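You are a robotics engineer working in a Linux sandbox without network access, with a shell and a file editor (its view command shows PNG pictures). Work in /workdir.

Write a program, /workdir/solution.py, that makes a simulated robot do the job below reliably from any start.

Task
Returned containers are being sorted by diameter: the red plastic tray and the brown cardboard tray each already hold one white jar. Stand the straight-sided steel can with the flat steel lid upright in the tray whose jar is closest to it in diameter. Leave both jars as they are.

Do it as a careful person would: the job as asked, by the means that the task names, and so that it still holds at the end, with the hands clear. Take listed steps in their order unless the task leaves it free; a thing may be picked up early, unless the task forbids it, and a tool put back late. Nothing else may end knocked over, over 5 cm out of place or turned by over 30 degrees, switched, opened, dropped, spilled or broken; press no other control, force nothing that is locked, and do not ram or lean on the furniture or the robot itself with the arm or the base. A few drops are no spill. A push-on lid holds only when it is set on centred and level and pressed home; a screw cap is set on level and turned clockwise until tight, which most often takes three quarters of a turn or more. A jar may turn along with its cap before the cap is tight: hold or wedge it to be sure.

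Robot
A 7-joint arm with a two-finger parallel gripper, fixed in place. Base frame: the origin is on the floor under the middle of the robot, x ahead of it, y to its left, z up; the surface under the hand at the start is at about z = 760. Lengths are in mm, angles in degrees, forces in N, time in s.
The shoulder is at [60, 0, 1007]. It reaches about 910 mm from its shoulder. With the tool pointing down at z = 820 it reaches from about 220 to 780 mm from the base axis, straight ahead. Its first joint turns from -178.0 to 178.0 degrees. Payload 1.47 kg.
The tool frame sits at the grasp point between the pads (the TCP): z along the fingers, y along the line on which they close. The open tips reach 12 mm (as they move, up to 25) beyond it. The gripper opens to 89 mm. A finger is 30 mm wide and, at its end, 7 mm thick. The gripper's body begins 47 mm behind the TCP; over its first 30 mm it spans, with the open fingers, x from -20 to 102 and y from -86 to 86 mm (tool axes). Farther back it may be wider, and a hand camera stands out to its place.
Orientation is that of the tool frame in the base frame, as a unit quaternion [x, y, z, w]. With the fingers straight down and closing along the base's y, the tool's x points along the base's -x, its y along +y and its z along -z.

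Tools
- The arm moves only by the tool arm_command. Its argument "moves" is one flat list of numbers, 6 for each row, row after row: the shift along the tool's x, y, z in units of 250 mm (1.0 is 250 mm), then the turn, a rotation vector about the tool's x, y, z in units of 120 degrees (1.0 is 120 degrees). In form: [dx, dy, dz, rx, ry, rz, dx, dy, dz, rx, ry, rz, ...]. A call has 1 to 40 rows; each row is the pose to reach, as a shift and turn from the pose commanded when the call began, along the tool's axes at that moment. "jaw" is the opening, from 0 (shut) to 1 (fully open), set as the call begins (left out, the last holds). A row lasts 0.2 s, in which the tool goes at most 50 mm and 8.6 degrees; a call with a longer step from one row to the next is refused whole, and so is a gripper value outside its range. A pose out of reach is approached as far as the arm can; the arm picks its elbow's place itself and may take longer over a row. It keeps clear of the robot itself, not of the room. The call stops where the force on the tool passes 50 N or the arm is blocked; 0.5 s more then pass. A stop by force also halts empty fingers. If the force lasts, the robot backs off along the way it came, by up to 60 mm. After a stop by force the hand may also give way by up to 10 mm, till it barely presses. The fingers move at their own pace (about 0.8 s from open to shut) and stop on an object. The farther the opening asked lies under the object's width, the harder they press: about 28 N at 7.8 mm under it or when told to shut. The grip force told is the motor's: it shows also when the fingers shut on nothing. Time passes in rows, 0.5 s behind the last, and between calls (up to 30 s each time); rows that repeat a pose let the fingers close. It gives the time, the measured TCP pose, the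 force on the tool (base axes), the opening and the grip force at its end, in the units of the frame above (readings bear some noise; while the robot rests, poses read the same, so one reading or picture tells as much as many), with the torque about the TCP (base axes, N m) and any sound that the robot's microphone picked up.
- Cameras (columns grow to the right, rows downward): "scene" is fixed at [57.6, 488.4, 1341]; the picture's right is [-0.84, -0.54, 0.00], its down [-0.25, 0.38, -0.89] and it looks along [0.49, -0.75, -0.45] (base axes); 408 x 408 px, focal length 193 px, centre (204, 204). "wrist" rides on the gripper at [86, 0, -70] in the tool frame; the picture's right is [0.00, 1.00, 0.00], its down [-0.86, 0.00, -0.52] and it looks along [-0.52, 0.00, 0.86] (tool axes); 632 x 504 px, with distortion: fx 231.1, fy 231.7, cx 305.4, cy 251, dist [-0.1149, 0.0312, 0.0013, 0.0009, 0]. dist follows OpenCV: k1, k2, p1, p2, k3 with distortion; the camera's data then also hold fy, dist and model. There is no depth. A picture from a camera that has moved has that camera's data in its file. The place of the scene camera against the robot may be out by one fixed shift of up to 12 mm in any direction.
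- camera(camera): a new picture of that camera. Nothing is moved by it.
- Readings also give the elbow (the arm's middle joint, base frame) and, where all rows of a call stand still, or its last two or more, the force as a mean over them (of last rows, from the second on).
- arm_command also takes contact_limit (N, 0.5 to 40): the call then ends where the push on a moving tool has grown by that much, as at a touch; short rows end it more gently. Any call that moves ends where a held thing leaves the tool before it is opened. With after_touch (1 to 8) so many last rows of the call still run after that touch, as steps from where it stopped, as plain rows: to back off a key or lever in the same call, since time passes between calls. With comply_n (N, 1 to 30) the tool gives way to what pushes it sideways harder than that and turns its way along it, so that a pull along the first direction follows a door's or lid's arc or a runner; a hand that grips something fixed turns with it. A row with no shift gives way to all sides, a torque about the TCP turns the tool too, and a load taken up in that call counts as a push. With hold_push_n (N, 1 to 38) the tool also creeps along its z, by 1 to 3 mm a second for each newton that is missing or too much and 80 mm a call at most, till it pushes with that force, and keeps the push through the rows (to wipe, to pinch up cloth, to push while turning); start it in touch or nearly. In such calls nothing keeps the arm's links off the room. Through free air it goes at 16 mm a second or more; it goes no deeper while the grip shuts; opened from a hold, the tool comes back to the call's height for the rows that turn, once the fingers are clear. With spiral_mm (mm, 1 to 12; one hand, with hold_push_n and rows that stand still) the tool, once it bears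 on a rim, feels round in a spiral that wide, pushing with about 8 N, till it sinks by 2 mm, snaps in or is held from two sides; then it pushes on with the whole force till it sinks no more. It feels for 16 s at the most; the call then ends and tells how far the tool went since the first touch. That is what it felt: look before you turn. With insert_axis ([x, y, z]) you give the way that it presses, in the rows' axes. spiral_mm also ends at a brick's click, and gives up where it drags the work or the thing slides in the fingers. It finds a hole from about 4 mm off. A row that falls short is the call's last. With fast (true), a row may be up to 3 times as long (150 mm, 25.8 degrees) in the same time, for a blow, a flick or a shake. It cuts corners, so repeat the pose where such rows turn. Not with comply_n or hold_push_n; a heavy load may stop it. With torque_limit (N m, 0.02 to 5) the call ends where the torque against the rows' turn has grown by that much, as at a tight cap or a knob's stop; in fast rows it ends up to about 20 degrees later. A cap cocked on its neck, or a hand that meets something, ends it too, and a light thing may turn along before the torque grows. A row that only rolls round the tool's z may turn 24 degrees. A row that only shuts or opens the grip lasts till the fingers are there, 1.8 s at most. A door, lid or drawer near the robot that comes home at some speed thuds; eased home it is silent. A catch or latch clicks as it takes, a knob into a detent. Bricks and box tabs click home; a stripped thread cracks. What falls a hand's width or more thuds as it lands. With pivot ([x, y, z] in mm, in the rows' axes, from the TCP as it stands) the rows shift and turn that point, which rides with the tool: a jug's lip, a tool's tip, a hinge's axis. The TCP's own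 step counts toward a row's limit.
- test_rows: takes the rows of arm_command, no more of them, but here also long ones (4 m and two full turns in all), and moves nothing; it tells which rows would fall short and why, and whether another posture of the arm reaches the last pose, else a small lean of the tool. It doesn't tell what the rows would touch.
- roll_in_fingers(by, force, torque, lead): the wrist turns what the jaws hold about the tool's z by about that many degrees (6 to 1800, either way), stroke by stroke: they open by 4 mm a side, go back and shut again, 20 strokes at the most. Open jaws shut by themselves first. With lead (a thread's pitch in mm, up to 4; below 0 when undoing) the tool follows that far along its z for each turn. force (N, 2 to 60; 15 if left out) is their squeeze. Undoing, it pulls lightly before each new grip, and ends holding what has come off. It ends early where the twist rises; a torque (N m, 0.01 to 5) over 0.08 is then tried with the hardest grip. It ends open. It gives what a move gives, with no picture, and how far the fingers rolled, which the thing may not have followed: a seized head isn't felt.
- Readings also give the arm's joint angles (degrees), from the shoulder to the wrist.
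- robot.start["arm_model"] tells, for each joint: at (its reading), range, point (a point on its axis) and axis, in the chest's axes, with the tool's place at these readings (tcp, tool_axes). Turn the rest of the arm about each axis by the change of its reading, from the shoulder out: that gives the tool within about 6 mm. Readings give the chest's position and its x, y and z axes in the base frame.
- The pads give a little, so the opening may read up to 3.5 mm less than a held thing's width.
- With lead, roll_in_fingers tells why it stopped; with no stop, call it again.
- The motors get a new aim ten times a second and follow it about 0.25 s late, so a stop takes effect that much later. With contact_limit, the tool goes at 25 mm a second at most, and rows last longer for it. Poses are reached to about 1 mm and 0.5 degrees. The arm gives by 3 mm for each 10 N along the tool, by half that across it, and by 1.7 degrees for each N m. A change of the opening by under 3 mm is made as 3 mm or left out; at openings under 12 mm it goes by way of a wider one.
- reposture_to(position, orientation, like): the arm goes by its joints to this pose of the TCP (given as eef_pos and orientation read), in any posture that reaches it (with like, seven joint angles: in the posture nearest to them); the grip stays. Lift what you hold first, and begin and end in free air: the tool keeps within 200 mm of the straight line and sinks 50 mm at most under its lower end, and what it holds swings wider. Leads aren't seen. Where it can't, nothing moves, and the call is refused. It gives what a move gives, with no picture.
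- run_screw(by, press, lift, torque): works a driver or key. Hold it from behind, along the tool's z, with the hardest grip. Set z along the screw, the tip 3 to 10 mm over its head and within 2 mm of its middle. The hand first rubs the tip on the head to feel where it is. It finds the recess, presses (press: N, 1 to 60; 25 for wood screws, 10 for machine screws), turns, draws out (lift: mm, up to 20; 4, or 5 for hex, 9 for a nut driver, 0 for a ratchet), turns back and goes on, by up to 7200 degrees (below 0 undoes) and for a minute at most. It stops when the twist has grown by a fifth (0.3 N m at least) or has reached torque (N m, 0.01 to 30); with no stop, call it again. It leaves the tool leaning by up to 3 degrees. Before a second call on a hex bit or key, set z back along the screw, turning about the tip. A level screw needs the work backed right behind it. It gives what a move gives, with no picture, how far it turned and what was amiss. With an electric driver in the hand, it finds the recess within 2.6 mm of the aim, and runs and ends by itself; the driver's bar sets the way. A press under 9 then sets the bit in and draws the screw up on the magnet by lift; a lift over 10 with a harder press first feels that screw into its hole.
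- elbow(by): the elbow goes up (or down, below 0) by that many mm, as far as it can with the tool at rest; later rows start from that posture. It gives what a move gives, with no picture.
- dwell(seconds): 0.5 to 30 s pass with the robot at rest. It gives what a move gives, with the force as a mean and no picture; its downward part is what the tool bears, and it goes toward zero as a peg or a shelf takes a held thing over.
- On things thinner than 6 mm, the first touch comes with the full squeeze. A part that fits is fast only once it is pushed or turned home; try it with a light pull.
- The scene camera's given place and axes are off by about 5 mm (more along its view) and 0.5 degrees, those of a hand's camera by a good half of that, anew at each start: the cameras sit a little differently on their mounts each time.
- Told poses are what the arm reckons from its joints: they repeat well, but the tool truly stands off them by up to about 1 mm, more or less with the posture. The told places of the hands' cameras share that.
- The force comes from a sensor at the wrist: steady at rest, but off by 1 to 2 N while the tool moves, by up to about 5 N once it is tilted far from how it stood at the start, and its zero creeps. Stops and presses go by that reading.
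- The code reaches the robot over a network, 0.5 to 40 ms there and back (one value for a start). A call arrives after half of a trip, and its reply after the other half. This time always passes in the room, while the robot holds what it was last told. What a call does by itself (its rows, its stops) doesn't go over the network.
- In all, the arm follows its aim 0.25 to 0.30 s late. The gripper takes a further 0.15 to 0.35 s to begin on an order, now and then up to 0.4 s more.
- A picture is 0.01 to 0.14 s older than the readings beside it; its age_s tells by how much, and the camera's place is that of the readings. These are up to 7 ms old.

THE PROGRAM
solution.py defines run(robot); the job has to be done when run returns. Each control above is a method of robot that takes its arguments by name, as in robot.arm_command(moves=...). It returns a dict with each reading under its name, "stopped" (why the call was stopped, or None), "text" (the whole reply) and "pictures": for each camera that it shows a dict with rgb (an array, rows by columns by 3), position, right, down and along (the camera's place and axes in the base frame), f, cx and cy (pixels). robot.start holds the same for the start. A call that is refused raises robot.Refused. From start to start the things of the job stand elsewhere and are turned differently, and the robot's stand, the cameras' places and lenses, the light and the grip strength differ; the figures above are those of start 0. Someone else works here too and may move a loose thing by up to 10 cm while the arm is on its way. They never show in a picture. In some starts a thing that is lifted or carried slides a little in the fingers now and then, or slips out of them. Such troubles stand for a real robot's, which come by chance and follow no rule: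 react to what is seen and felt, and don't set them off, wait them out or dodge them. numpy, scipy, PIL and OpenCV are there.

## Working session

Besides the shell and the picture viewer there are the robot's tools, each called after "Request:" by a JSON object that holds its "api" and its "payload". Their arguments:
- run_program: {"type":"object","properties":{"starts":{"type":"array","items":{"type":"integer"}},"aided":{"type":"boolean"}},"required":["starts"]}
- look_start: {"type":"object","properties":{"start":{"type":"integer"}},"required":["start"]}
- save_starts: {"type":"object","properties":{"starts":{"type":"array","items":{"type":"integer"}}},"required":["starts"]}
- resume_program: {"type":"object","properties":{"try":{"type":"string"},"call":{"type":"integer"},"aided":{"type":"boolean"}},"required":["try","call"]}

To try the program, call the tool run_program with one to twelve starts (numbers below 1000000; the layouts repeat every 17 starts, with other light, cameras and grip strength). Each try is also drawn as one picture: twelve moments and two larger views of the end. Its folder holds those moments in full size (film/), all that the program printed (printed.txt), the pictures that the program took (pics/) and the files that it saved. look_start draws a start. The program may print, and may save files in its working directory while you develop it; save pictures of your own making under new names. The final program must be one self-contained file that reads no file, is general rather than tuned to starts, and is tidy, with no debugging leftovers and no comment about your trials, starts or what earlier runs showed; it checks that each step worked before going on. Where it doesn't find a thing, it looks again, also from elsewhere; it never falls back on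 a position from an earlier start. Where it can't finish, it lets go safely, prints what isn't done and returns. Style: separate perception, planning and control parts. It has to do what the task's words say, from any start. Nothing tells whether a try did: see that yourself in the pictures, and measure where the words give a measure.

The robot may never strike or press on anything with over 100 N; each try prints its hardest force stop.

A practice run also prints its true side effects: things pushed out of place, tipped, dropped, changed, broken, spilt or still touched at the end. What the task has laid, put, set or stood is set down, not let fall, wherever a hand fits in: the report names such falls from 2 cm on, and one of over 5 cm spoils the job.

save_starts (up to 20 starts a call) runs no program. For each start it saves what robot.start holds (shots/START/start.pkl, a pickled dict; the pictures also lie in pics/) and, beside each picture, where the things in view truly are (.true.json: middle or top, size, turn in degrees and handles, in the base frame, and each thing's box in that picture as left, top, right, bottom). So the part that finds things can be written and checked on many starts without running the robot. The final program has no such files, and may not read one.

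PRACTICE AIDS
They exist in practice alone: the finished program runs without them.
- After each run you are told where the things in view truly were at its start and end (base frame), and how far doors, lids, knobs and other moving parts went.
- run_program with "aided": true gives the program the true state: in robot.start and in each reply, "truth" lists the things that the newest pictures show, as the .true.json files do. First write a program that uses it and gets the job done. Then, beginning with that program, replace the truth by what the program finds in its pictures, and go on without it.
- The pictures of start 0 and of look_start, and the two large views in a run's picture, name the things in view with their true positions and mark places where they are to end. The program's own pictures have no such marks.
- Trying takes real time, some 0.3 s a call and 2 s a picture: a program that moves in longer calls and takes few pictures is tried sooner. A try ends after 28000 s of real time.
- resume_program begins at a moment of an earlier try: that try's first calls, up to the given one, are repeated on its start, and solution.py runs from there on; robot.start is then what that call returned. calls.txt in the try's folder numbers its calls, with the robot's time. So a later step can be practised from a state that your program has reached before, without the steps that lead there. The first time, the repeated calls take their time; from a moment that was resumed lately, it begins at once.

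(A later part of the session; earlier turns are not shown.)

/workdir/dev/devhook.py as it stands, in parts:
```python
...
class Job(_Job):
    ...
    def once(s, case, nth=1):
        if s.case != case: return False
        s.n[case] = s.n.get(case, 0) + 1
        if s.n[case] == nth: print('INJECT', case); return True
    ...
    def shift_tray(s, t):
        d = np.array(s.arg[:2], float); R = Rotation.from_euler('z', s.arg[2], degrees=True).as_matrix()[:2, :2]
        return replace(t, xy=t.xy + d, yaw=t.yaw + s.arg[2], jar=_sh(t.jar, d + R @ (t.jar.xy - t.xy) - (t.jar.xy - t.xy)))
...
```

View /workdir/runs/013_start301/film.png

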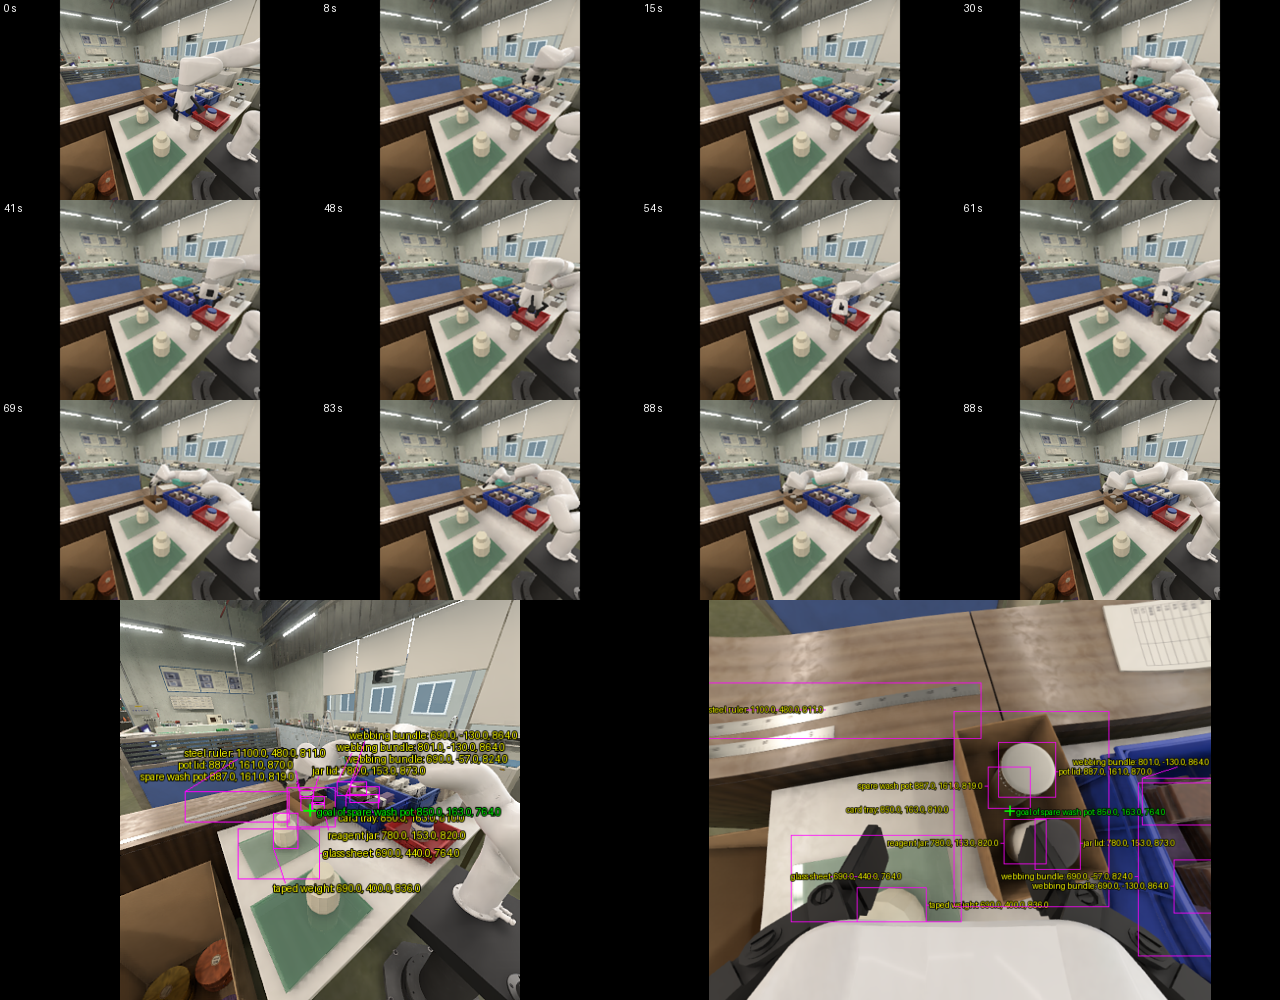

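Request:
{"api": "run_program", "payload": {"starts": [313,314,315,316,317,4001,15842,90210,333333,606061,742001,987654], "aided": false}}

```text
start 313: the program ran to its end; ended at 81 s after 51 calls; force stops 0; side effects: none; picture: runs/014_start313/film.png
truly, at the start (base frame, mm): spare wash pot middle [511.0, 103.0, 815.0], turned 75.0 degrees; card tray top [750.0, 65.0, 764.0], turned 90.0 degrees; taped weight middle [350.0, 380.0, 844.0], turned 143.0 degrees; glass sheet middle [350.0, 428.0, 772.0], turned 92.0 degrees; glass sheet middle [350.0, 420.0, 764.0], turned 92.0 degrees; pot lid middle [511.0, 103.0, 866.0], turned 75.0 degrees
truly, at the end (base frame, mm): spare wash pot middle [703.0, 68.0, 819.0], turned 68.0 degrees; card tray top [750.0, 65.0, 764.0], turned 90.0 degrees; pot lid middle [703.0, 68.0, 870.0], turned 68.0 degrees; jar lid middle [820.0, 70.0, 873.0], turned 90.0 degrees; card tray middle [750.0, 65.0, 810.0], turned 90.0 degrees; reagent jar middle [820.0, 70.0, 820.0], turned 90.0 degrees; webbing bundle middle [690.0, -107.0, 824.0], turned 179.0 degrees; taped weight middle [690.0, 350.0, 836.0], turned 144.0 degrees; webbing bundle middle [690.0, -180.0, 864.0], turned 91.0 degrees; webbing bundle middle [801.0, -180.0, 864.0], turned 89.0 degrees; webbing bundle middle [579.0, -180.0, 864.0], turned 92.0 degrees; webbing bundle middle [690.0, -180.0, 824.0], turned -179.0 degrees; sample crate middle [690.0, -180.0, 822.0], turned 90.0 degrees; glass sheet middle [690.0, 390.0, 764.0], turned 92.0 degrees; webbing bundle middle [690.0, -253.0, 824.0], turned 178.0 degrees
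Done: the can (73 mm) stands in the cardboard tray; jars: 91 mm in the red tray, 73 mm in the cardboard tray.

start 314: the program ran to its end; ended at 80 s after 48 calls; force stops 0; side effects: none; picture: runs/014_start314/film.png
truly, at the start (base frame, mm): spare wash pot middle [411.0, 79.0, 815.0], turned -51.0 degrees; card tray top [738.0, 179.0, 764.0], turned 92.0 degrees; pot lid middle [411.0, 79.0, 866.0], turned -51.0 degrees; jar lid middle [340.0, -150.0, 853.0], turned 90.0 degrees; webbing bundle middle [579.0, -130.0, 864.0], turned 92.0 degrees; trim jar middle [340.0, -150.0, 810.0], turned 90.0 degrees; reject tray middle [340.0, -150.0, 790.0], turned 90.0 degrees; webbing bundle middle [579.0, -130.0, 784.0], turned 90.0 degrees; webbing bundle middle [690.0, -57.0, 824.0], turned 179.0 degrees; taped weight middle [350.0, 430.0, 844.0], turned 143.0 degrees; webbing bundle middle [690.0, -130.0, 864.0], turned 91.0 degrees; card tray middle [738.0, 179.0, 810.0], turned 92.0 degrees; webbing bundle middle [690.0, -130.0, 824.0], turned -179.0 degrees; jar lid middle [808.0, 186.0, 873.0], turned 92.0 degrees; sample crate middle [690.0, -130.0, 822.0], turned 90.0 degrees
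truly, at the end (base frame, mm): spare wash pot middle [698.0, 179.0, 819.0], turned -48.0 degrees; pot lid middle [698.0, 179.0, 870.0], turned -48.0 degrees; jar lid middle [808.0, 186.0, 873.0], turned 92.0 degrees; card tray middle [738.0, 179.0, 810.0], turned 92.0 degrees; reagent jar middle [808.0, 186.0, 820.0], turned 92.0 degrees; taped weight middle [690.0, 400.0, 836.0], turned 144.0 degrees; webbing bundle middle [690.0, -57.0, 824.0], turned 179.0 degrees; glass sheet middle [690.0, 440.0, 764.0], turned 92.0 degrees; webbing bundle middle [579.0, -130.0, 864.0], turned 92.0 degrees; webbing bundle middle [690.0, -130.0, 864.0], turned 91.0 degrees; taped weight middle [350.0, 430.0, 844.0], turned 143.0 degrees; webbing bundle middle [690.0, -130.0, 824.0], turned -179.0 degrees; webbing bundle middle [801.0, -130.0, 864.0], turned 89.0 degrees; sample crate middle [690.0, -130.0, 822.0], turned 90.0 degrees
Done: the can (74 mm) stands in the cardboard tray; jars: 91 mm in the red tray, 73 mm in the cardboard tray.

start 315: the program ran to its end; ended at 79 s after 46 calls; force stops 0; side effects: none; picture: runs/014_start315/film.png
truly, at the start (base frame, mm): spare wash pot middle [280.0, 170.0, 815.0], turned -160.0 degrees; card tray top [705.0, 108.0, 764.0], turned -107.0 degrees; jar lid middle [390.0, -200.0, 853.0], turned 90.0 degrees; webbing bundle middle [629.0, -180.0, 864.0], turned 92.0 degrees; trim jar middle [390.0, -200.0, 810.0], turned 90.0 degrees; reject tray middle [390.0, -200.0, 790.0], turned 90.0 degrees; jar lid middle [636.0, 124.0, 873.0], turned -107.0 degrees; webbing bundle middle [629.0, -180.0, 784.0], turned 90.0 degrees; pot lid middle [280.0, 170.0, 866.0], turned -160.0 degrees; webbing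 bundle middle [740.0, -180.0, 864.0], turned 91.0 degrees; reagent jar middle [636.0, 124.0, 820.0], turned -107.0 degrees; webbing bundle middle [740.0, -107.0, 824.0], turned 179.0 degrees; webbing bundle middle [740.0, -180.0, 824.0], turned -179.0 degrees; sample crate middle [740.0, -180.0, 822.0], turned 90.0 degrees; card tray middle [705.0, 108.0, 810.0], turned -107.0 degrees; webbing bundle middle [740.0, -253.0, 824.0], turned 178.0 degrees
truly, at the end (base frame, mm): spare wash pot middle [745.0, 96.0, 819.0], turned -159.0 degrees; card tray top [705.0, 108.0, 764.0], turned -107.0 degrees; jar lid middle [637.0, 124.0, 873.0], turned -107.0 degrees; pot lid middle [745.0, 96.0, 870.0], turned -159.0 degrees; reagent jar middle [637.0, 124.0, 820.0], turned -107.0 degrees; card tray middle [705.0, 108.0, 810.0], turned -107.0 degrees; taped weight middle [740.0, 350.0, 836.0], turned 144.0 degrees; webbing bundle middle [740.0, -107.0, 824.0], turned 179.0 degrees; glass sheet middle [740.0, 390.0, 764.0], turned 92.0 degrees; webbing bundle middle [740.0, -180.0, 864.0], turned 91.0 degrees; webbing bundle middle [629.0, -180.0, 864.0], turned 92.0 degrees; webbing bundle middle [740.0, -180.0, 824.0], turned -179.0 degrees; webbing bundle middle [851.0, -180.0, 864.0], turned 89.0 degrees; sample crate middle [740.0, -180.0, 822.0], turned 90.0 degrees; taped weight middle [400.0, 380.0, 844.0], turned 143.0 degrees
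Done: the can (73 mm) stands in the cardboard tray; jars: 90 mm in the red tray, 72 mm in the cardboard tray.

start 316: the program ran to its end; ended at 99 s after 49 calls; force stops 0; side effects: none; picture: runs/014_start316/film.png
truly, at the start (base frame, mm): spare wash pot middle [324.0, -69.0, 815.0], turned 91.0 degrees; taped weight middle [350.0, 330.0, 844.0], turned 143.0 degrees; glass sheet middle [350.0, 378.0, 772.0], turned 92.0 degrees; glass sheet middle [350.0, 370.0, 764.0], turned 92.0 degrees; taped weight middle [690.0, 300.0, 836.0], turned 144.0 degrees; glass sheet middle [690.0, 340.0, 764.0], turned 92.0 degrees; pot lid middle [324.0, -69.0, 866.0], turned 91.0 degrees; card tray middle [784.0, 74.0, 810.0], turned 99.0 degrees
truly, at the end (base frame, mm): spare wash pot middle [738.0, 67.0, 819.0], turned -178.0 degrees; card tray top [784.0, 74.0, 764.0], turned 99.0 degrees; pot lid middle [738.0, 67.0, 870.0], turned -178.0 degrees; jar lid middle [852.0, 90.0, 873.0], turned 99.0 degrees; card tray middle [784.0, 74.0, 810.0], turned 99.0 degrees; taped weight middle [690.0, 300.0, 836.0], turned 144.0 degrees; reagent jar middle [852.0, 90.0, 820.0], turned 99.0 degrees; webbing bundle middle [690.0, -157.0, 824.0], turned 179.0 degrees; glass sheet middle [690.0, 340.0, 764.0], turned 92.0 degrees; webbing bundle middle [690.0, -230.0, 864.0], turned 91.0 degrees; webbing bundle middle [579.0, -230.0, 864.0], turned 92.0 degrees; webbing bundle middle [801.0, -230.0, 864.0], turned 89.0 degrees; webbing bundle middle [690.0, -230.0, 824.0], turned -179.0 degrees; sample crate middle [690.0, -230.0, 822.0], turned 90.0 degrees; taped weight middle [350.0, 330.0, 844.0], turned 143.0 degrees
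Done: the can (74 mm) stands in the cardboard tray; jars: 93 mm in the red tray, 73 mm in the cardboard tray.

start 317: the program ran to its end; ended at 98 s after 56 calls; force stops 0; side effects: none; picture: runs/014_start317/film.png
truly, at the start (base frame, mm): spare wash pot middle [308.0, 65.0, 815.0], turned 178.0 degrees; card tray top [775.0, 81.0, 764.0], turned 93.0 degrees; pot lid middle [308.0, 65.0, 866.0], turned 178.0 degrees; taped weight middle [350.0, 380.0, 844.0], turned 143.0 degrees; webbing bundle middle [579.0, -180.0, 864.0], turned 92.0 degrees; jar lid middle [340.0, -200.0, 853.0], turned 90.0 degrees; webbing bundle middle [690.0, -107.0, 824.0], turned 179.0 degrees; webbing bundle middle [579.0, -180.0, 784.0], turned 90.0 degrees; trim jar middle [340.0, -200.0, 810.0], turned 90.0 degrees; taped weight middle [690.0, 350.0, 836.0], turned 144.0 degrees; card tray middle [775.0, 81.0, 810.0], turned 93.0 degrees; webbing bundle middle [690.0, -180.0, 864.0], turned 91.0 degrees; reject tray middle [340.0, -200.0, 790.0], turned 90.0 degrees; glass sheet middle [350.0, 420.0, 764.0], turned 92.0 degrees; jar lid middle [845.0, 90.0, 873.0], turned 93.0 degrees; glass sheet middle [350.0, 428.0, 772.0], turned 92.0 degrees
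truly, at the end (base frame, mm): spare wash pot middle [729.0, 81.0, 819.0], turned 170.0 degrees; card tray top [775.0, 81.0, 764.0], turned 93.0 degrees; pot lid middle [729.0, 81.0, 870.0], turned 170.0 degrees; jar lid middle [845.0, 90.0, 873.0], turned 93.0 degrees; card tray middle [775.0, 81.0, 810.0], turned 93.0 degrees; reagent jar middle [845.0, 90.0, 820.0], turned 93.0 degrees; taped weight middle [690.0, 350.0, 836.0], turned 144.0 degrees; webbing bundle middle [690.0, -107.0, 824.0], turned 179.0 degrees; webbing bundle middle [690.0, -180.0, 864.0], turned 91.0 degrees; webbing bundle middle [579.0, -180.0, 864.0], turned 92.0 degrees; webbing bundle middle [690.0, -180.0, 824.0], turned -179.0 degrees; glass sheet middle [690.0, 390.0, 764.0], turned 92.0 degrees; webbing bundle middle [801.0, -180.0, 864.0], turned 89.0 degrees; sample crate middle [690.0, -180.0, 822.0], turned 90.0 degrees; webbing bundle middle [690.0, -253.0, 824.0], turned 178.0 degrees
Done: the can (73 mm) stands in the cardboard tray; jars: 91 mm in the red tray, 72 mm in the cardboard tray.

start 4001: the program ran to its end; ended at 75 s after 47 calls; force stops 0; side effects: none; picture: runs/014_start4001/film.png
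truly, at the start (base frame, mm): spare wash pot middle [543.0, 71.0, 815.0], turned -98.0 degrees; card tray top [783.0, 130.0, 764.0], turned 87.0 degrees; jar lid middle [390.0, -200.0, 853.0], turned 90.0 degrees; webbing bundle middle [629.0, -180.0, 864.0], turned 92.0 degrees; trim jar middle [390.0, -200.0, 810.0], turned 90.0 degrees; reject tray middle [390.0, -200.0, 790.0], turned 90.0 degrees; webbing bundle middle [629.0, -180.0, 784.0], turned 90.0 degrees; webbing bundle middle [740.0, -180.0, 864.0], turned 91.0 degrees; webbing bundle middle [599.0, -485.0, 864.0], turned 88.0 degrees; webbing bundle middle [740.0, -253.0, 824.0], turned 178.0 degrees; webbing bundle middle [740.0, -180.0, 824.0], turned -179.0 degrees; pot lid middle [543.0, 71.0, 866.0], turned -98.0 degrees; sample crate middle [740.0, -180.0, 822.0], turned 90.0 degrees; webbing bundle middle [740.0, -107.0, 824.0], turned 179.0 degrees; webbing bundle middle [740.0, -180.0, 784.0], turned 92.0 degrees; webbing bundle middle [710.0, -415.0, 824.0], turned 179.0 degrees
truly, at the end (base frame, mm): spare wash pot middle [738.0, 133.0, 819.0], turned -94.0 degrees; pot lid middle [738.0, 133.0, 870.0], turned -94.0 degrees; taped weight middle [740.0, 350.0, 836.0], turned 144.0 degrees; jar lid middle [853.0, 132.0, 873.0], turned 87.0 degrees; card tray middle [783.0, 130.0, 810.0], turned 87.0 degrees; glass sheet middle [740.0, 390.0, 764.0], turned 92.0 degrees; reagent jar middle [853.0, 132.0, 820.0], turned 87.0 degrees; taped weight middle [400.0, 380.0, 844.0], turned 143.0 degrees; glass sheet middle [400.0, 428.0, 772.0], turned 92.0 degrees; glass sheet middle [400.0, 420.0, 764.0], turned 92.0 degrees; webbing bundle middle [740.0, -107.0, 824.0], turned 179.0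 degrees; webbing bundle middle [629.0, -180.0, 864.0], turned 92.0 degrees
Done: the can (72 mm) stands in the cardboard tray; jars: 91 mm in the red tray, 72 mm in the cardboard tray.

start 15842: the program ran to its end; ended at 78 s after 46 calls; force stops 0; side effects: none; picture: runs/014_start15842/film.png
truly, at the start (base frame, mm): spare wash pot middle [375.0, 75.0, 815.0], turned -42.0 degrees; taped weight middle [350.0, 330.0, 844.0], turned 143.0 degrees; pot lid middle [375.0, 75.0, 866.0], turned -42.0 degrees; glass sheet middle [350.0, 378.0, 772.0], turned 92.0 degrees; glass sheet middle [350.0, 370.0, 764.0], turned 92.0 degrees; taped weight middle [690.0, 300.0, 836.0], turned 144.0 degrees; glass sheet middle [690.0, 340.0, 764.0], turned 92.0 degrees; card tray middle [649.0, 51.0, 810.0], turned 98.0 degrees
truly, at the end (base frame, mm): spare wash pot middle [606.0, 45.0, 819.0], turned -50.0 degrees; card tray top [649.0, 51.0, 764.0], turned 98.0 degrees; pot lid middle [606.0, 45.0, 870.0], turned -50.0 degrees; jar lid middle [718.0, 65.0, 873.0], turned 98.0 degrees; card tray middle [649.0, 51.0, 810.0], turned 98.0 degrees; reagent jar middle [718.0, 65.0, 820.0], turned 98.0 degrees; taped weight middle [690.0, 300.0, 836.0], turned 144.0 degrees; webbing bundle middle [690.0, -157.0, 824.0], turned 179.0 degrees; webbing bundle middle [579.0, -230.0, 864.0], turned 92.0 degrees; taped weight middle [350.0, 330.0, 844.0], turned 143.0 degrees; glass sheet middle [690.0, 340.0, 764.0], turned 92.0 degrees; webbing bundle middle [690.0, -230.0, 864.0], turned 91.0 degrees; webbing bundle middle [690.0, -230.0, 824.0], turned -179.0 degrees; sample crate middle [690.0, -230.0, 822.0], turned 90.0 degrees; glass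 sheet middle [350.0, 370.0, 764.0], turned 92.0 degrees; glass sheet middle [350.0, 378.0, 772.0], turned 92.0 degrees
Done: the can (73 mm) stands in the cardboard tray; jars: 91 mm in the red tray, 72 mm in the cardboard tray.

start 90210: the program ran to its end; ended at 85 s after 48 calls; force stops 0; side effects: none; picture: runs/014_start90210/film.png
truly, at the start (base frame, mm): spare wash pot middle [411.0, 79.0, 815.0], turned -51.0 degrees; taped weight middle [350.0, 430.0, 844.0], turned 143.0 degrees; glass sheet middle [350.0, 478.0, 772.0], turned 92.0 degrees; glass sheet middle [350.0, 470.0, 764.0], turned 92.0 degrees; pot lid middle [411.0, 79.0, 866.0], turned -51.0 degrees
truly, at the end (base frame, mm): spare wash pot middle [698.0, 180.0, 819.0], turned -49.0 degrees; pot lid middle [698.0, 180.0, 870.0], turned -49.0 degrees; jar lid middle [808.0, 186.0, 873.0], turned 92.0 degrees; card tray middle [738.0, 179.0, 810.0], turned 92.0 degrees; reagent jar middle [808.0, 186.0, 820.0], turned 92.0 degrees; taped weight middle [690.0, 400.0, 836.0], turned 144.0 degrees; webbing bundle middle [690.0, -57.0, 824.0], turned 179.0 degrees; glass sheet middle [690.0, 440.0, 764.0], turned 92.0 degrees; webbing bundle middle [579.0, -130.0, 864.0], turned 92.0 degrees; webbing bundle middle [690.0, -130.0, 864.0], turned 91.0 degrees; taped weight middle [350.0, 430.0, 844.0], turned 143.0 degrees; webbing bundle middle [690.0, -130.0, 824.0], turned -179.0 degrees; webbing bundle middle [801.0, -130.0, 864.0], turned 89.0 degrees; sample crate middle [690.0, -130.0, 822.0], turned 90.0 degrees
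Done: the can (73 mm) stands in the cardboard tray; jars: 91 mm in the red tray, 72 mm in the cardboard tray.

start 333333: the program ran to its end; ended at 100 s after 53 calls; force stops 0; side effects: none; picture: runs/014_start333333/film.png
truly, at the start (base frame, mm): spare wash pot middle [270.0, -46.0, 815.0], turned -62.0 degrees; taped weight middle [350.0, 330.0, 844.0], turned 143.0 degrees; glass sheet middle [350.0, 378.0, 772.0], turned 92.0 degrees; glass sheet middle [350.0, 370.0, 764.0], turned 92.0 degrees; taped weight middle [690.0, 300.0, 836.0], turned 144.0 degrees; glass sheet middle [690.0, 340.0, 764.0], turned 92.0 degrees; pot lid middle [270.0, -46.0, 866.0], turned -62.0 degrees
truly, at the end (base frame, mm): spare wash pot middle [704.0, 15.0, 819.0], turned 72.0 degrees; card tray top [750.0, 15.0, 764.0], turned 90.0 degrees; pot lid middle [704.0, 15.0, 870.0], turned 72.0 degrees; jar lid middle [820.0, 20.0, 873.0], turned 90.0 degrees; card tray middle [750.0, 15.0, 810.0], turned 90.0 degrees; reagent jar middle [820.0, 20.0, 820.0], turned 90.0 degrees; webbing bundle middle [690.0, -157.0, 824.0], turned 179.0 degrees; taped weight middle [690.0, 300.0, 836.0], turned 144.0 degrees; webbing bundle middle [690.0, -230.0, 864.0], turned 91.0 degrees; webbing bundle middle [579.0, -230.0, 864.0], turned 92.0 degrees; webbing bundle middle [690.0, -230.0, 824.0], turned -179.0 degrees; webbing bundle middle [801.0, -230.0, 864.0], turned 89.0 degrees; sample crate middle [690.0, -230.0, 822.0], turned 90.0 degrees; glass sheet middle [690.0, 340.0, 764.0], turned 92.0 degrees; webbing bundle middle [690.0, -303.0, 824.0], turned 178.0 degrees; taped weight middle [350.0, 330.0, 844.0], turned 143.0 degrees
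Done: the can (73 mm) stands in the cardboard tray; jars: 91 mm in the red tray, 72 mm in the cardboard tray.

start 606061: the program ran to its end; ended at 97 s after 54 calls; force stops 0; side effects: none; picture: runs/014_start606061/film.png
truly, at the start (base frame, mm): spare wash pot middle [308.0, 65.0, 815.0], turned 178.0 degrees; card tray top [775.0, 81.0, 764.0], turned 93.0 degrees; taped weight middle [350.0, 380.0, 844.0], turned 143.0 degrees; pot lid middle [308.0, 65.0, 866.0], turned 178.0 degrees; glass sheet middle [350.0, 428.0, 772.0], turned 92.0 degrees; glass sheet middle [350.0, 420.0, 764.0], turned 92.0 degrees; taped weight middle [690.0, 350.0, 836.0], turned 144.0 degrees; glass sheet middle [690.0, 390.0, 764.0], turned 92.0 degrees
truly, at the end (base frame, mm): spare wash pot middle [737.0, 80.0, 819.0], turned 169.0 degrees; pot lid middle [737.0, 80.0, 870.0], turned 169.0 degrees; jar lid middle [845.0, 90.0, 873.0], turned 93.0 degrees; card tray middle [775.0, 81.0, 810.0], turned 93.0 degrees; reagent jar middle [845.0, 90.0, 820.0], turned 93.0 degrees; taped weight middle [690.0, 350.0, 836.0], turned 144.0 degrees; webbing bundle middle [690.0, -107.0, 824.0], turned 179.0 degrees; webbing bundle middle [690.0, -180.0, 864.0], turned 91.0 degrees; webbing bundle middle [579.0, -180.0, 864.0], turned 92.0 degrees; webbing bundle middle [801.0, -180.0, 864.0], turned 89.0 degrees; webbing bundle middle [690.0, -180.0, 824.0], turned -179.0 degrees; glass sheet middle [690.0, 390.0, 764.0], turned 92.0 degrees; sample crate middle [690.0, -180.0, 822.0], turned 90.0 degrees; webbing bundle middle [690.0, -253.0, 824.0], turned 178.0 degrees
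Done: the can (73 mm) stands in the cardboard tray; jars: 90 mm in the red tray, 72 mm in the cardboard tray.

start 742001: the program ran to its end; ended at 95 s after 55 calls; force stops 0; side effects: none; picture: runs/014_start742001/film.png
truly, at the start (base frame, mm): spare wash pot middle [378.0, 152.0, 815.0], turned 127.0 degrees; card tray top [750.0, 65.0, 764.0], turned 90.0 degrees; webbing bundle middle [579.0, -180.0, 864.0], turned 92.0 degrees; jar lid middle [340.0, -200.0, 853.0], turned 90.0 degrees; pot lid middle [378.0, 152.0, 866.0], turned 127.0 degrees; trim jar middle [340.0, -200.0, 810.0], turned 90.0 degrees; webbing bundle middle [579.0, -180.0, 784.0], turned 90.0 degrees; webbing bundle middle [690.0, -180.0, 864.0], turned 91.0 degrees; webbing bundle middle [690.0, -107.0, 824.0], turned 179.0 degrees; reject tray middle [340.0, -200.0, 790.0], turned 90.0 degrees; webbing bundle middle [690.0, -180.0, 824.0], turned -179.0 degrees; sample crate middle [690.0, -180.0, 822.0], turned 90.0 degrees; webbing bundle middle [690.0, -180.0, 784.0], turned 92.0 degrees; webbing bundle middle [690.0, -253.0, 824.0], turned 178.0 degrees; card tray middle [750.0, 65.0, 810.0], turned 90.0 degrees; webbing bundle middle [801.0, -180.0, 864.0], turned 89.0 degrees
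truly, at the end (base frame, mm): spare wash pot middle [711.0, 64.0, 819.0], turned 107.0 degrees; pot lid middle [711.0, 64.0, 870.0], turned 107.0 degrees; jar lid middle [820.0, 70.0, 873.0], turned 90.0 degrees; card tray middle [750.0, 65.0, 810.0], turned 90.0 degrees; reagent jar middle [820.0, 70.0, 820.0], turned 90.0 degrees; webbing bundle middle [690.0, -107.0, 824.0], turned 179.0 degrees; taped weight middle [690.0, 350.0, 836.0], turned 144.0 degrees; webbing bundle middle [690.0, -180.0, 864.0], turned 91.0 degrees; webbing bundle middle [579.0, -180.0, 864.0], turned 92.0 degrees; webbing bundle middle [690.0, -180.0, 824.0], turned -179.0 degrees; webbing bundle middle [801.0, -180.0, 864.0], turned 89.0 degrees; sample crate middle [690.0, -180.0, 822.0], turned 90.0 degrees; glass sheet middle [690.0, 390.0, 764.0], turned 92.0 degrees; webbing bundle middle [690.0, -253.0, 824.0], turned 178.0 degrees
Done: the can (72 mm) stands in the cardboard tray; jars: 91 mm in the red tray, 72 mm in the cardboard tray.

start 987654: the program ran to its end; ended at 97 s after 56 calls; force stops 0; side effects: none; picture: runs/014_start987654/film.png
truly, at the start (base frame, mm): spare wash pot middle [311.0, 127.0, 815.0], turned 170.0 degrees; card tray top [715.0, 106.0, 764.0], turned 98.0 degrees; pot lid middle [311.0, 127.0, 866.0], turned 170.0 degrees; webbing bundle middle [579.0, -180.0, 864.0], turned 92.0 degrees; jar lid middle [340.0, -200.0, 853.0], turned 90.0 degrees; card tray middle [715.0, 106.0, 810.0], turned 98.0 degrees; webbing bundle middle [690.0, -107.0, 824.0], turned 179.0 degrees; webbing bundle middle [579.0, -180.0, 784.0], turned 90.0 degrees; trim jar middle [340.0, -200.0, 810.0], turned 90.0 degrees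; jar lid middle [784.0, 121.0, 873.0], turned 98.0 degrees; webbing bundle middle [690.0, -180.0, 864.0], turned 91.0 degrees; reject tray middle [340.0, -200.0, 790.0], turned 90.0 degrees; taped weight middle [350.0, 380.0, 844.0], turned 143.0 degrees; reagent jar middle [784.0, 121.0, 820.0], turned 98.0 degrees; webbing bundle middle [690.0, -180.0, 824.0], turned -179.0 degrees; sample crate middle [690.0, -180.0, 822.0], turned 90.0 degrees
truly, at the end (base frame, mm): spare wash pot middle [678.0, 102.0, 819.0], turned 152.0 degrees; pot lid middle [678.0, 102.0, 870.0], turned 152.0 degrees; jar lid middle [784.0, 121.0, 873.0], turned 98.0 degrees; card tray middle [715.0, 106.0, 810.0], turned 98.0 degrees; reagent jar middle [784.0, 121.0, 820.0], turned 98.0 degrees; taped weight middle [690.0, 350.0, 836.0], turned 144.0 degrees; webbing bundle middle [690.0, -107.0, 824.0], turned 179.0 degrees; glass sheet middle [690.0, 390.0, 764.0], turned 92.0 degrees; webbing bundle middle [579.0, -180.0, 864.0], turned 92.0 degrees; webbing bundle middle [690.0, -180.0, 864.0], turned 91.0 degrees; webbing bundle middle [690.0, -180.0, 824.0], turned -179.0 degrees; taped weight middle [350.0, 380.0, 844.0], turned 143.0 degrees; sample crate middle [690.0, -180.0, 822.0], turned 90.0 degrees; webbing bundle middle [801.0, -180.0, 864.0], turned 89.0 degrees
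Done: the can (73 mm) stands in the cardboard tray; jars: 91 mm in the red tray, 73 mm in the cardboard tray.
```

```bash
cd /workdir/dev && cp /workdir/solution.py /workdir/dev/final_checked.py && cat devhook.py cases1.py cases2.py build.sh
```

```text
STARTS = {0: [460.5, -47.5], 1: [363.8, 147.6], 2: [274.5, 255.9], 3: [529.7, -34.5], 4: [426.0, 62.8], 5: [438.9, 305.2], 6: [476.6, -174.2], 7: [450.6, -132.4], 8: [334.7, 148.1], 9: [239.8, 338.3], 10: [393.8, 346.9], 11: [394.8, -9.3], 12: [212.1, 359.0], 13: [375.6, 110.0], 14: [456.2, -80.0], 15: [461.3, -41.1], 16: [367.2, 135.8]}
_Job = Job
def _sh(c, d): return replace(c, top=c.top + at_height(np.array(d, float), 0.0))
class Job(_Job):
    def __init__(s, robot):
        super().__init__(robot)
        k = min(STARTS, key=lambda i: length(np.array(STARTS[i]) - robot.start['eef_pos'][:2]))
        s.case, s.arg = CASES[k]; s.n = {}; print('CASE', s.case, s.arg)
    def once(s, case, nth=1):
        if s.case != case: return False
        s.n[case] = s.n.get(case, 0) + 1
        if s.n[case] == nth: print('INJECT', case); return True
    def pick(s, tray):
        if s.once('can_early'): s.can = _sh(s.can, s.arg)
        return super().pick(tray)
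    def confirm_can(s):
        xy = super().confirm_can()
        if s.once('can_late', 2):
            a = s.arm.pose.azimuth
            s.can = _sh(s.can, s.arg[0] * heading(a) + s.arg[1] * heading(a + 90)); xy = s.can.xy
        return xy
    def shift_tray(s, t):
        d = np.array(s.arg[:2], float); R = Rotation.from_euler('z', s.arg[2], degrees=True).as_matrix()[:2, :2]
        return replace(t, xy=t.xy + d, yaw=t.yaw + s.arg[2], jar=_sh(t.jar, d + R @ (t.jar.xy - t.xy) - (t.jar.xy - t.xy)))
    def deliver(s, name):
        t = s.trays[name]
        if s.once('tray_early'): s.trays[name] = s.shift_tray(t)
        if s.once('jar'): s.trays[name] = replace(t, jar=_sh(t.jar, 100 * (t.xy - t.jar.xy) / length(t.xy - t.jar.xy)))
        if s.once('drop_lift'):
            s.arm.move(s.arm.pose.raised(s.arg)); s.slip()
        if s.once('slide'):
            s.arm.move(s.arm.pose.raised(2)); s.arm.set_jaw(1.0); s.arm.move(s.arm.pose.raised(s.arg)); s.arm.set_jaw(0.0)
        return super().deliver(name)
    def slip(s):
        s.arm.set_jaw(1.0); s.arm.set_jaw(0.0)
    def carry_to(s, goal, step=30.0):
        if s.once('drop_carry', 2):
            a = s.arm.pose; mid = replace(goal, tcp=a.tcp + s.arg * (goal.tcp - a.tcp))
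            s.arm.move(mid, step, jaw=1.0); s.arm.set_jaw(0.0)
        return super().carry_to(goal, step)
    def set_down_in(s, tray):
        if s.once('tray_late'): tray = s.shift_tray(tray); s.trays[tray.name] = tray
        if s.once('drop_tray'):
            super().carry_to(s.over(s.spot_in(tray), tray)); s.slip()
        return super().set_down_in(tray)
CASES = {0: ('can_early', (60, -70)), 1: ('can_late', (0, 25)), 2: ('can_late', (20, 0)), 4: ('tray_early', (-60, 60, 8)),
         5: ('tray_late', (0, 60, 0)), 6: ('jar', None), 7: ('slide', 14), 8: ('drop_lift', 40), 9: ('drop_lift', 140),
         10: ('drop_carry', 0.6), 11: ('drop_tray', None), 13: ('tray_early', (-30, -80, -10))}
CASES = {0: ('drop_tray', None), 3: ('drop_tray', None), 12: ('drop_lift', 60), 14: ('can_late', (-12, 0)), 15: ('miss', 1), 16: ('miss', 2),
         5: ('putback', None), 6: ('can_late', (35, 0)), 9: ('tray_late', (50, 0, 0)), 13: ('drop_mid', 0.55), 2: ('drop_mid', 0.75), 1: ('tray_early', (70, 0, 0))}
_Job2 = Job
class Job(_Job2):
    def examine(s, measure, guess, middle, height):
        if s.case == 'miss': s.misses = s.arg
        return super().examine(measure, guess, middle, height)
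    def carry_to(s, goal, step=30.0):
        if s.once('drop_mid', 2):
            a = s.arm.pose; mid = replace(goal, tcp=a.tcp + s.arg * (goal.tcp - a.tcp))
            s.arm.move(mid, step); s.slip()
        return super().carry_to(goal, step)
    def set_down_in(s, tray):
        if s.once('putback'):
            s.taken_from = s.taken_from.at(tray.xy - 128 * heading(tray.yaw if tray.half[0] > tray.half[1] else tray.yaw + 90) * np.sign(heading(tray.yaw if tray.half[0] > tray.half[1] else tray.yaw + 90)[0]))
            raise Setback('injected')
        return super().set_down_in(tray)
#!/bin/bash
cd /workdir/dev; cat p0_head.py p1_perc.py p2_plan.py p3_ctrl.py p4_job.py > final.py; cat final.py "$@" > ../solution.py; python3 -m py_compile ../solution.py
```

View /workdir/runs/014_start315/film.png

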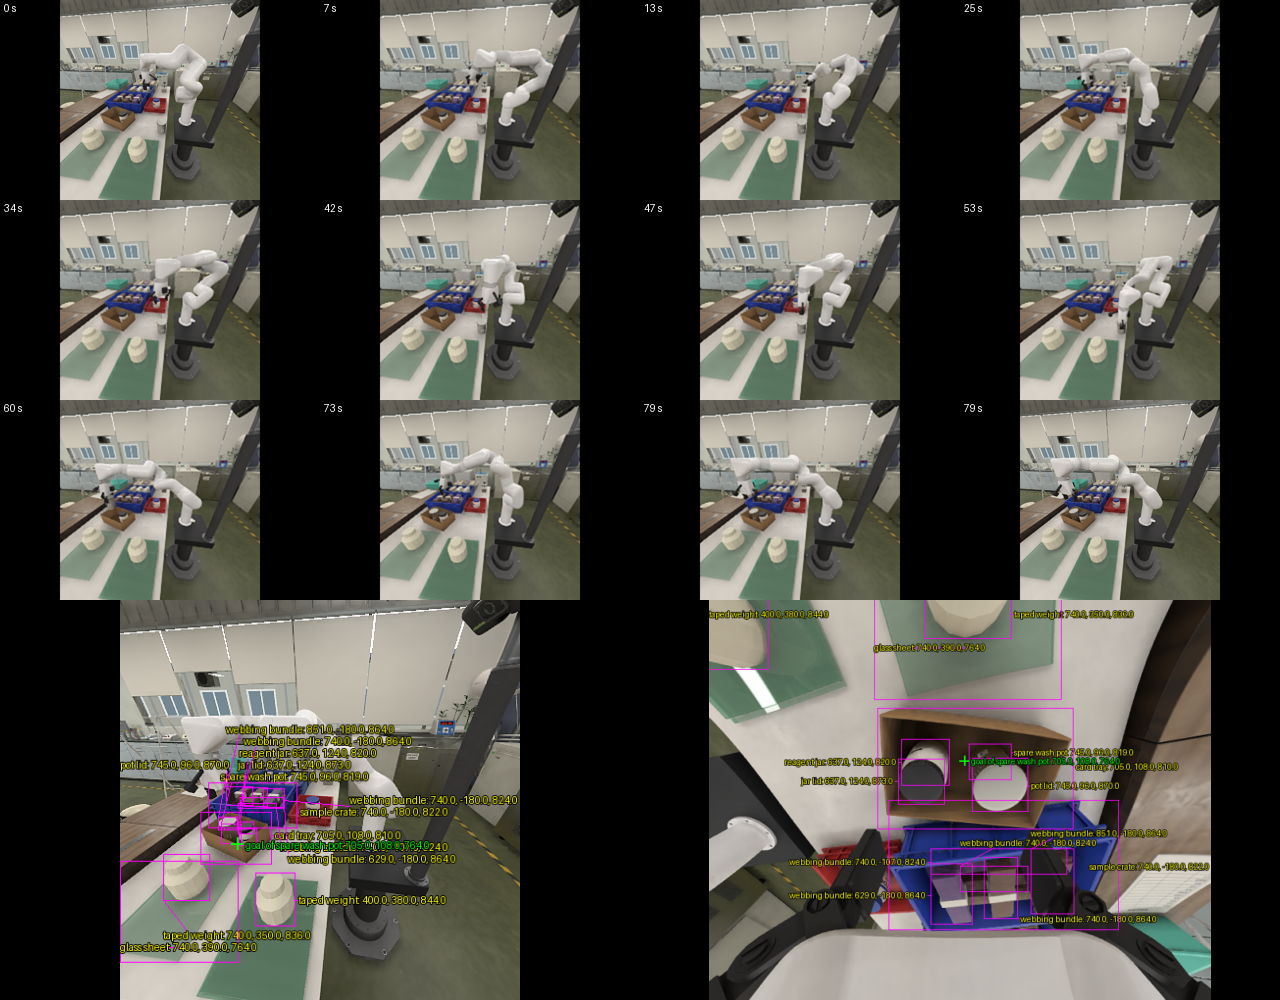

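```bash
cd /workdir/dev && cat > cases3.py <<'E'
CASES = {12: ('drop_lift', 60), 11: ('drop_tray', None), 5: ('tray_late2', (0, 60, 0)), 9: ('tray_late2', (50, 0, 0)),
         0: ('can_early', (60, -70)), 7: ('slide', 14), 4: ('tray_early', (-60, 60, 8)), 6: ('jar', None), 1: ('can_late', (0, 25)),
         10: ('drop_carry', 0.6)}
_Job3 = Job
_track = track_tray
_job = []
def track_tray(view, known):
    found = _track(view, known)
    s = _job[0]
    if found is not None and s.grip is not None and s.once('tray_late2'):
        return s.shift_tray(found)
    return found
class Job(_Job3):
    def __init__(s, robot):
        super().__init__(robot); _job.append(s)
E
./build.sh devhook.py cases3.py; tail -5 ../solution.py
```

```text
        return s.shift_tray(found)
    return found
class Job(_Job3):
    def __init__(s, robot):
        super().__init__(robot); _job.append(s)
```

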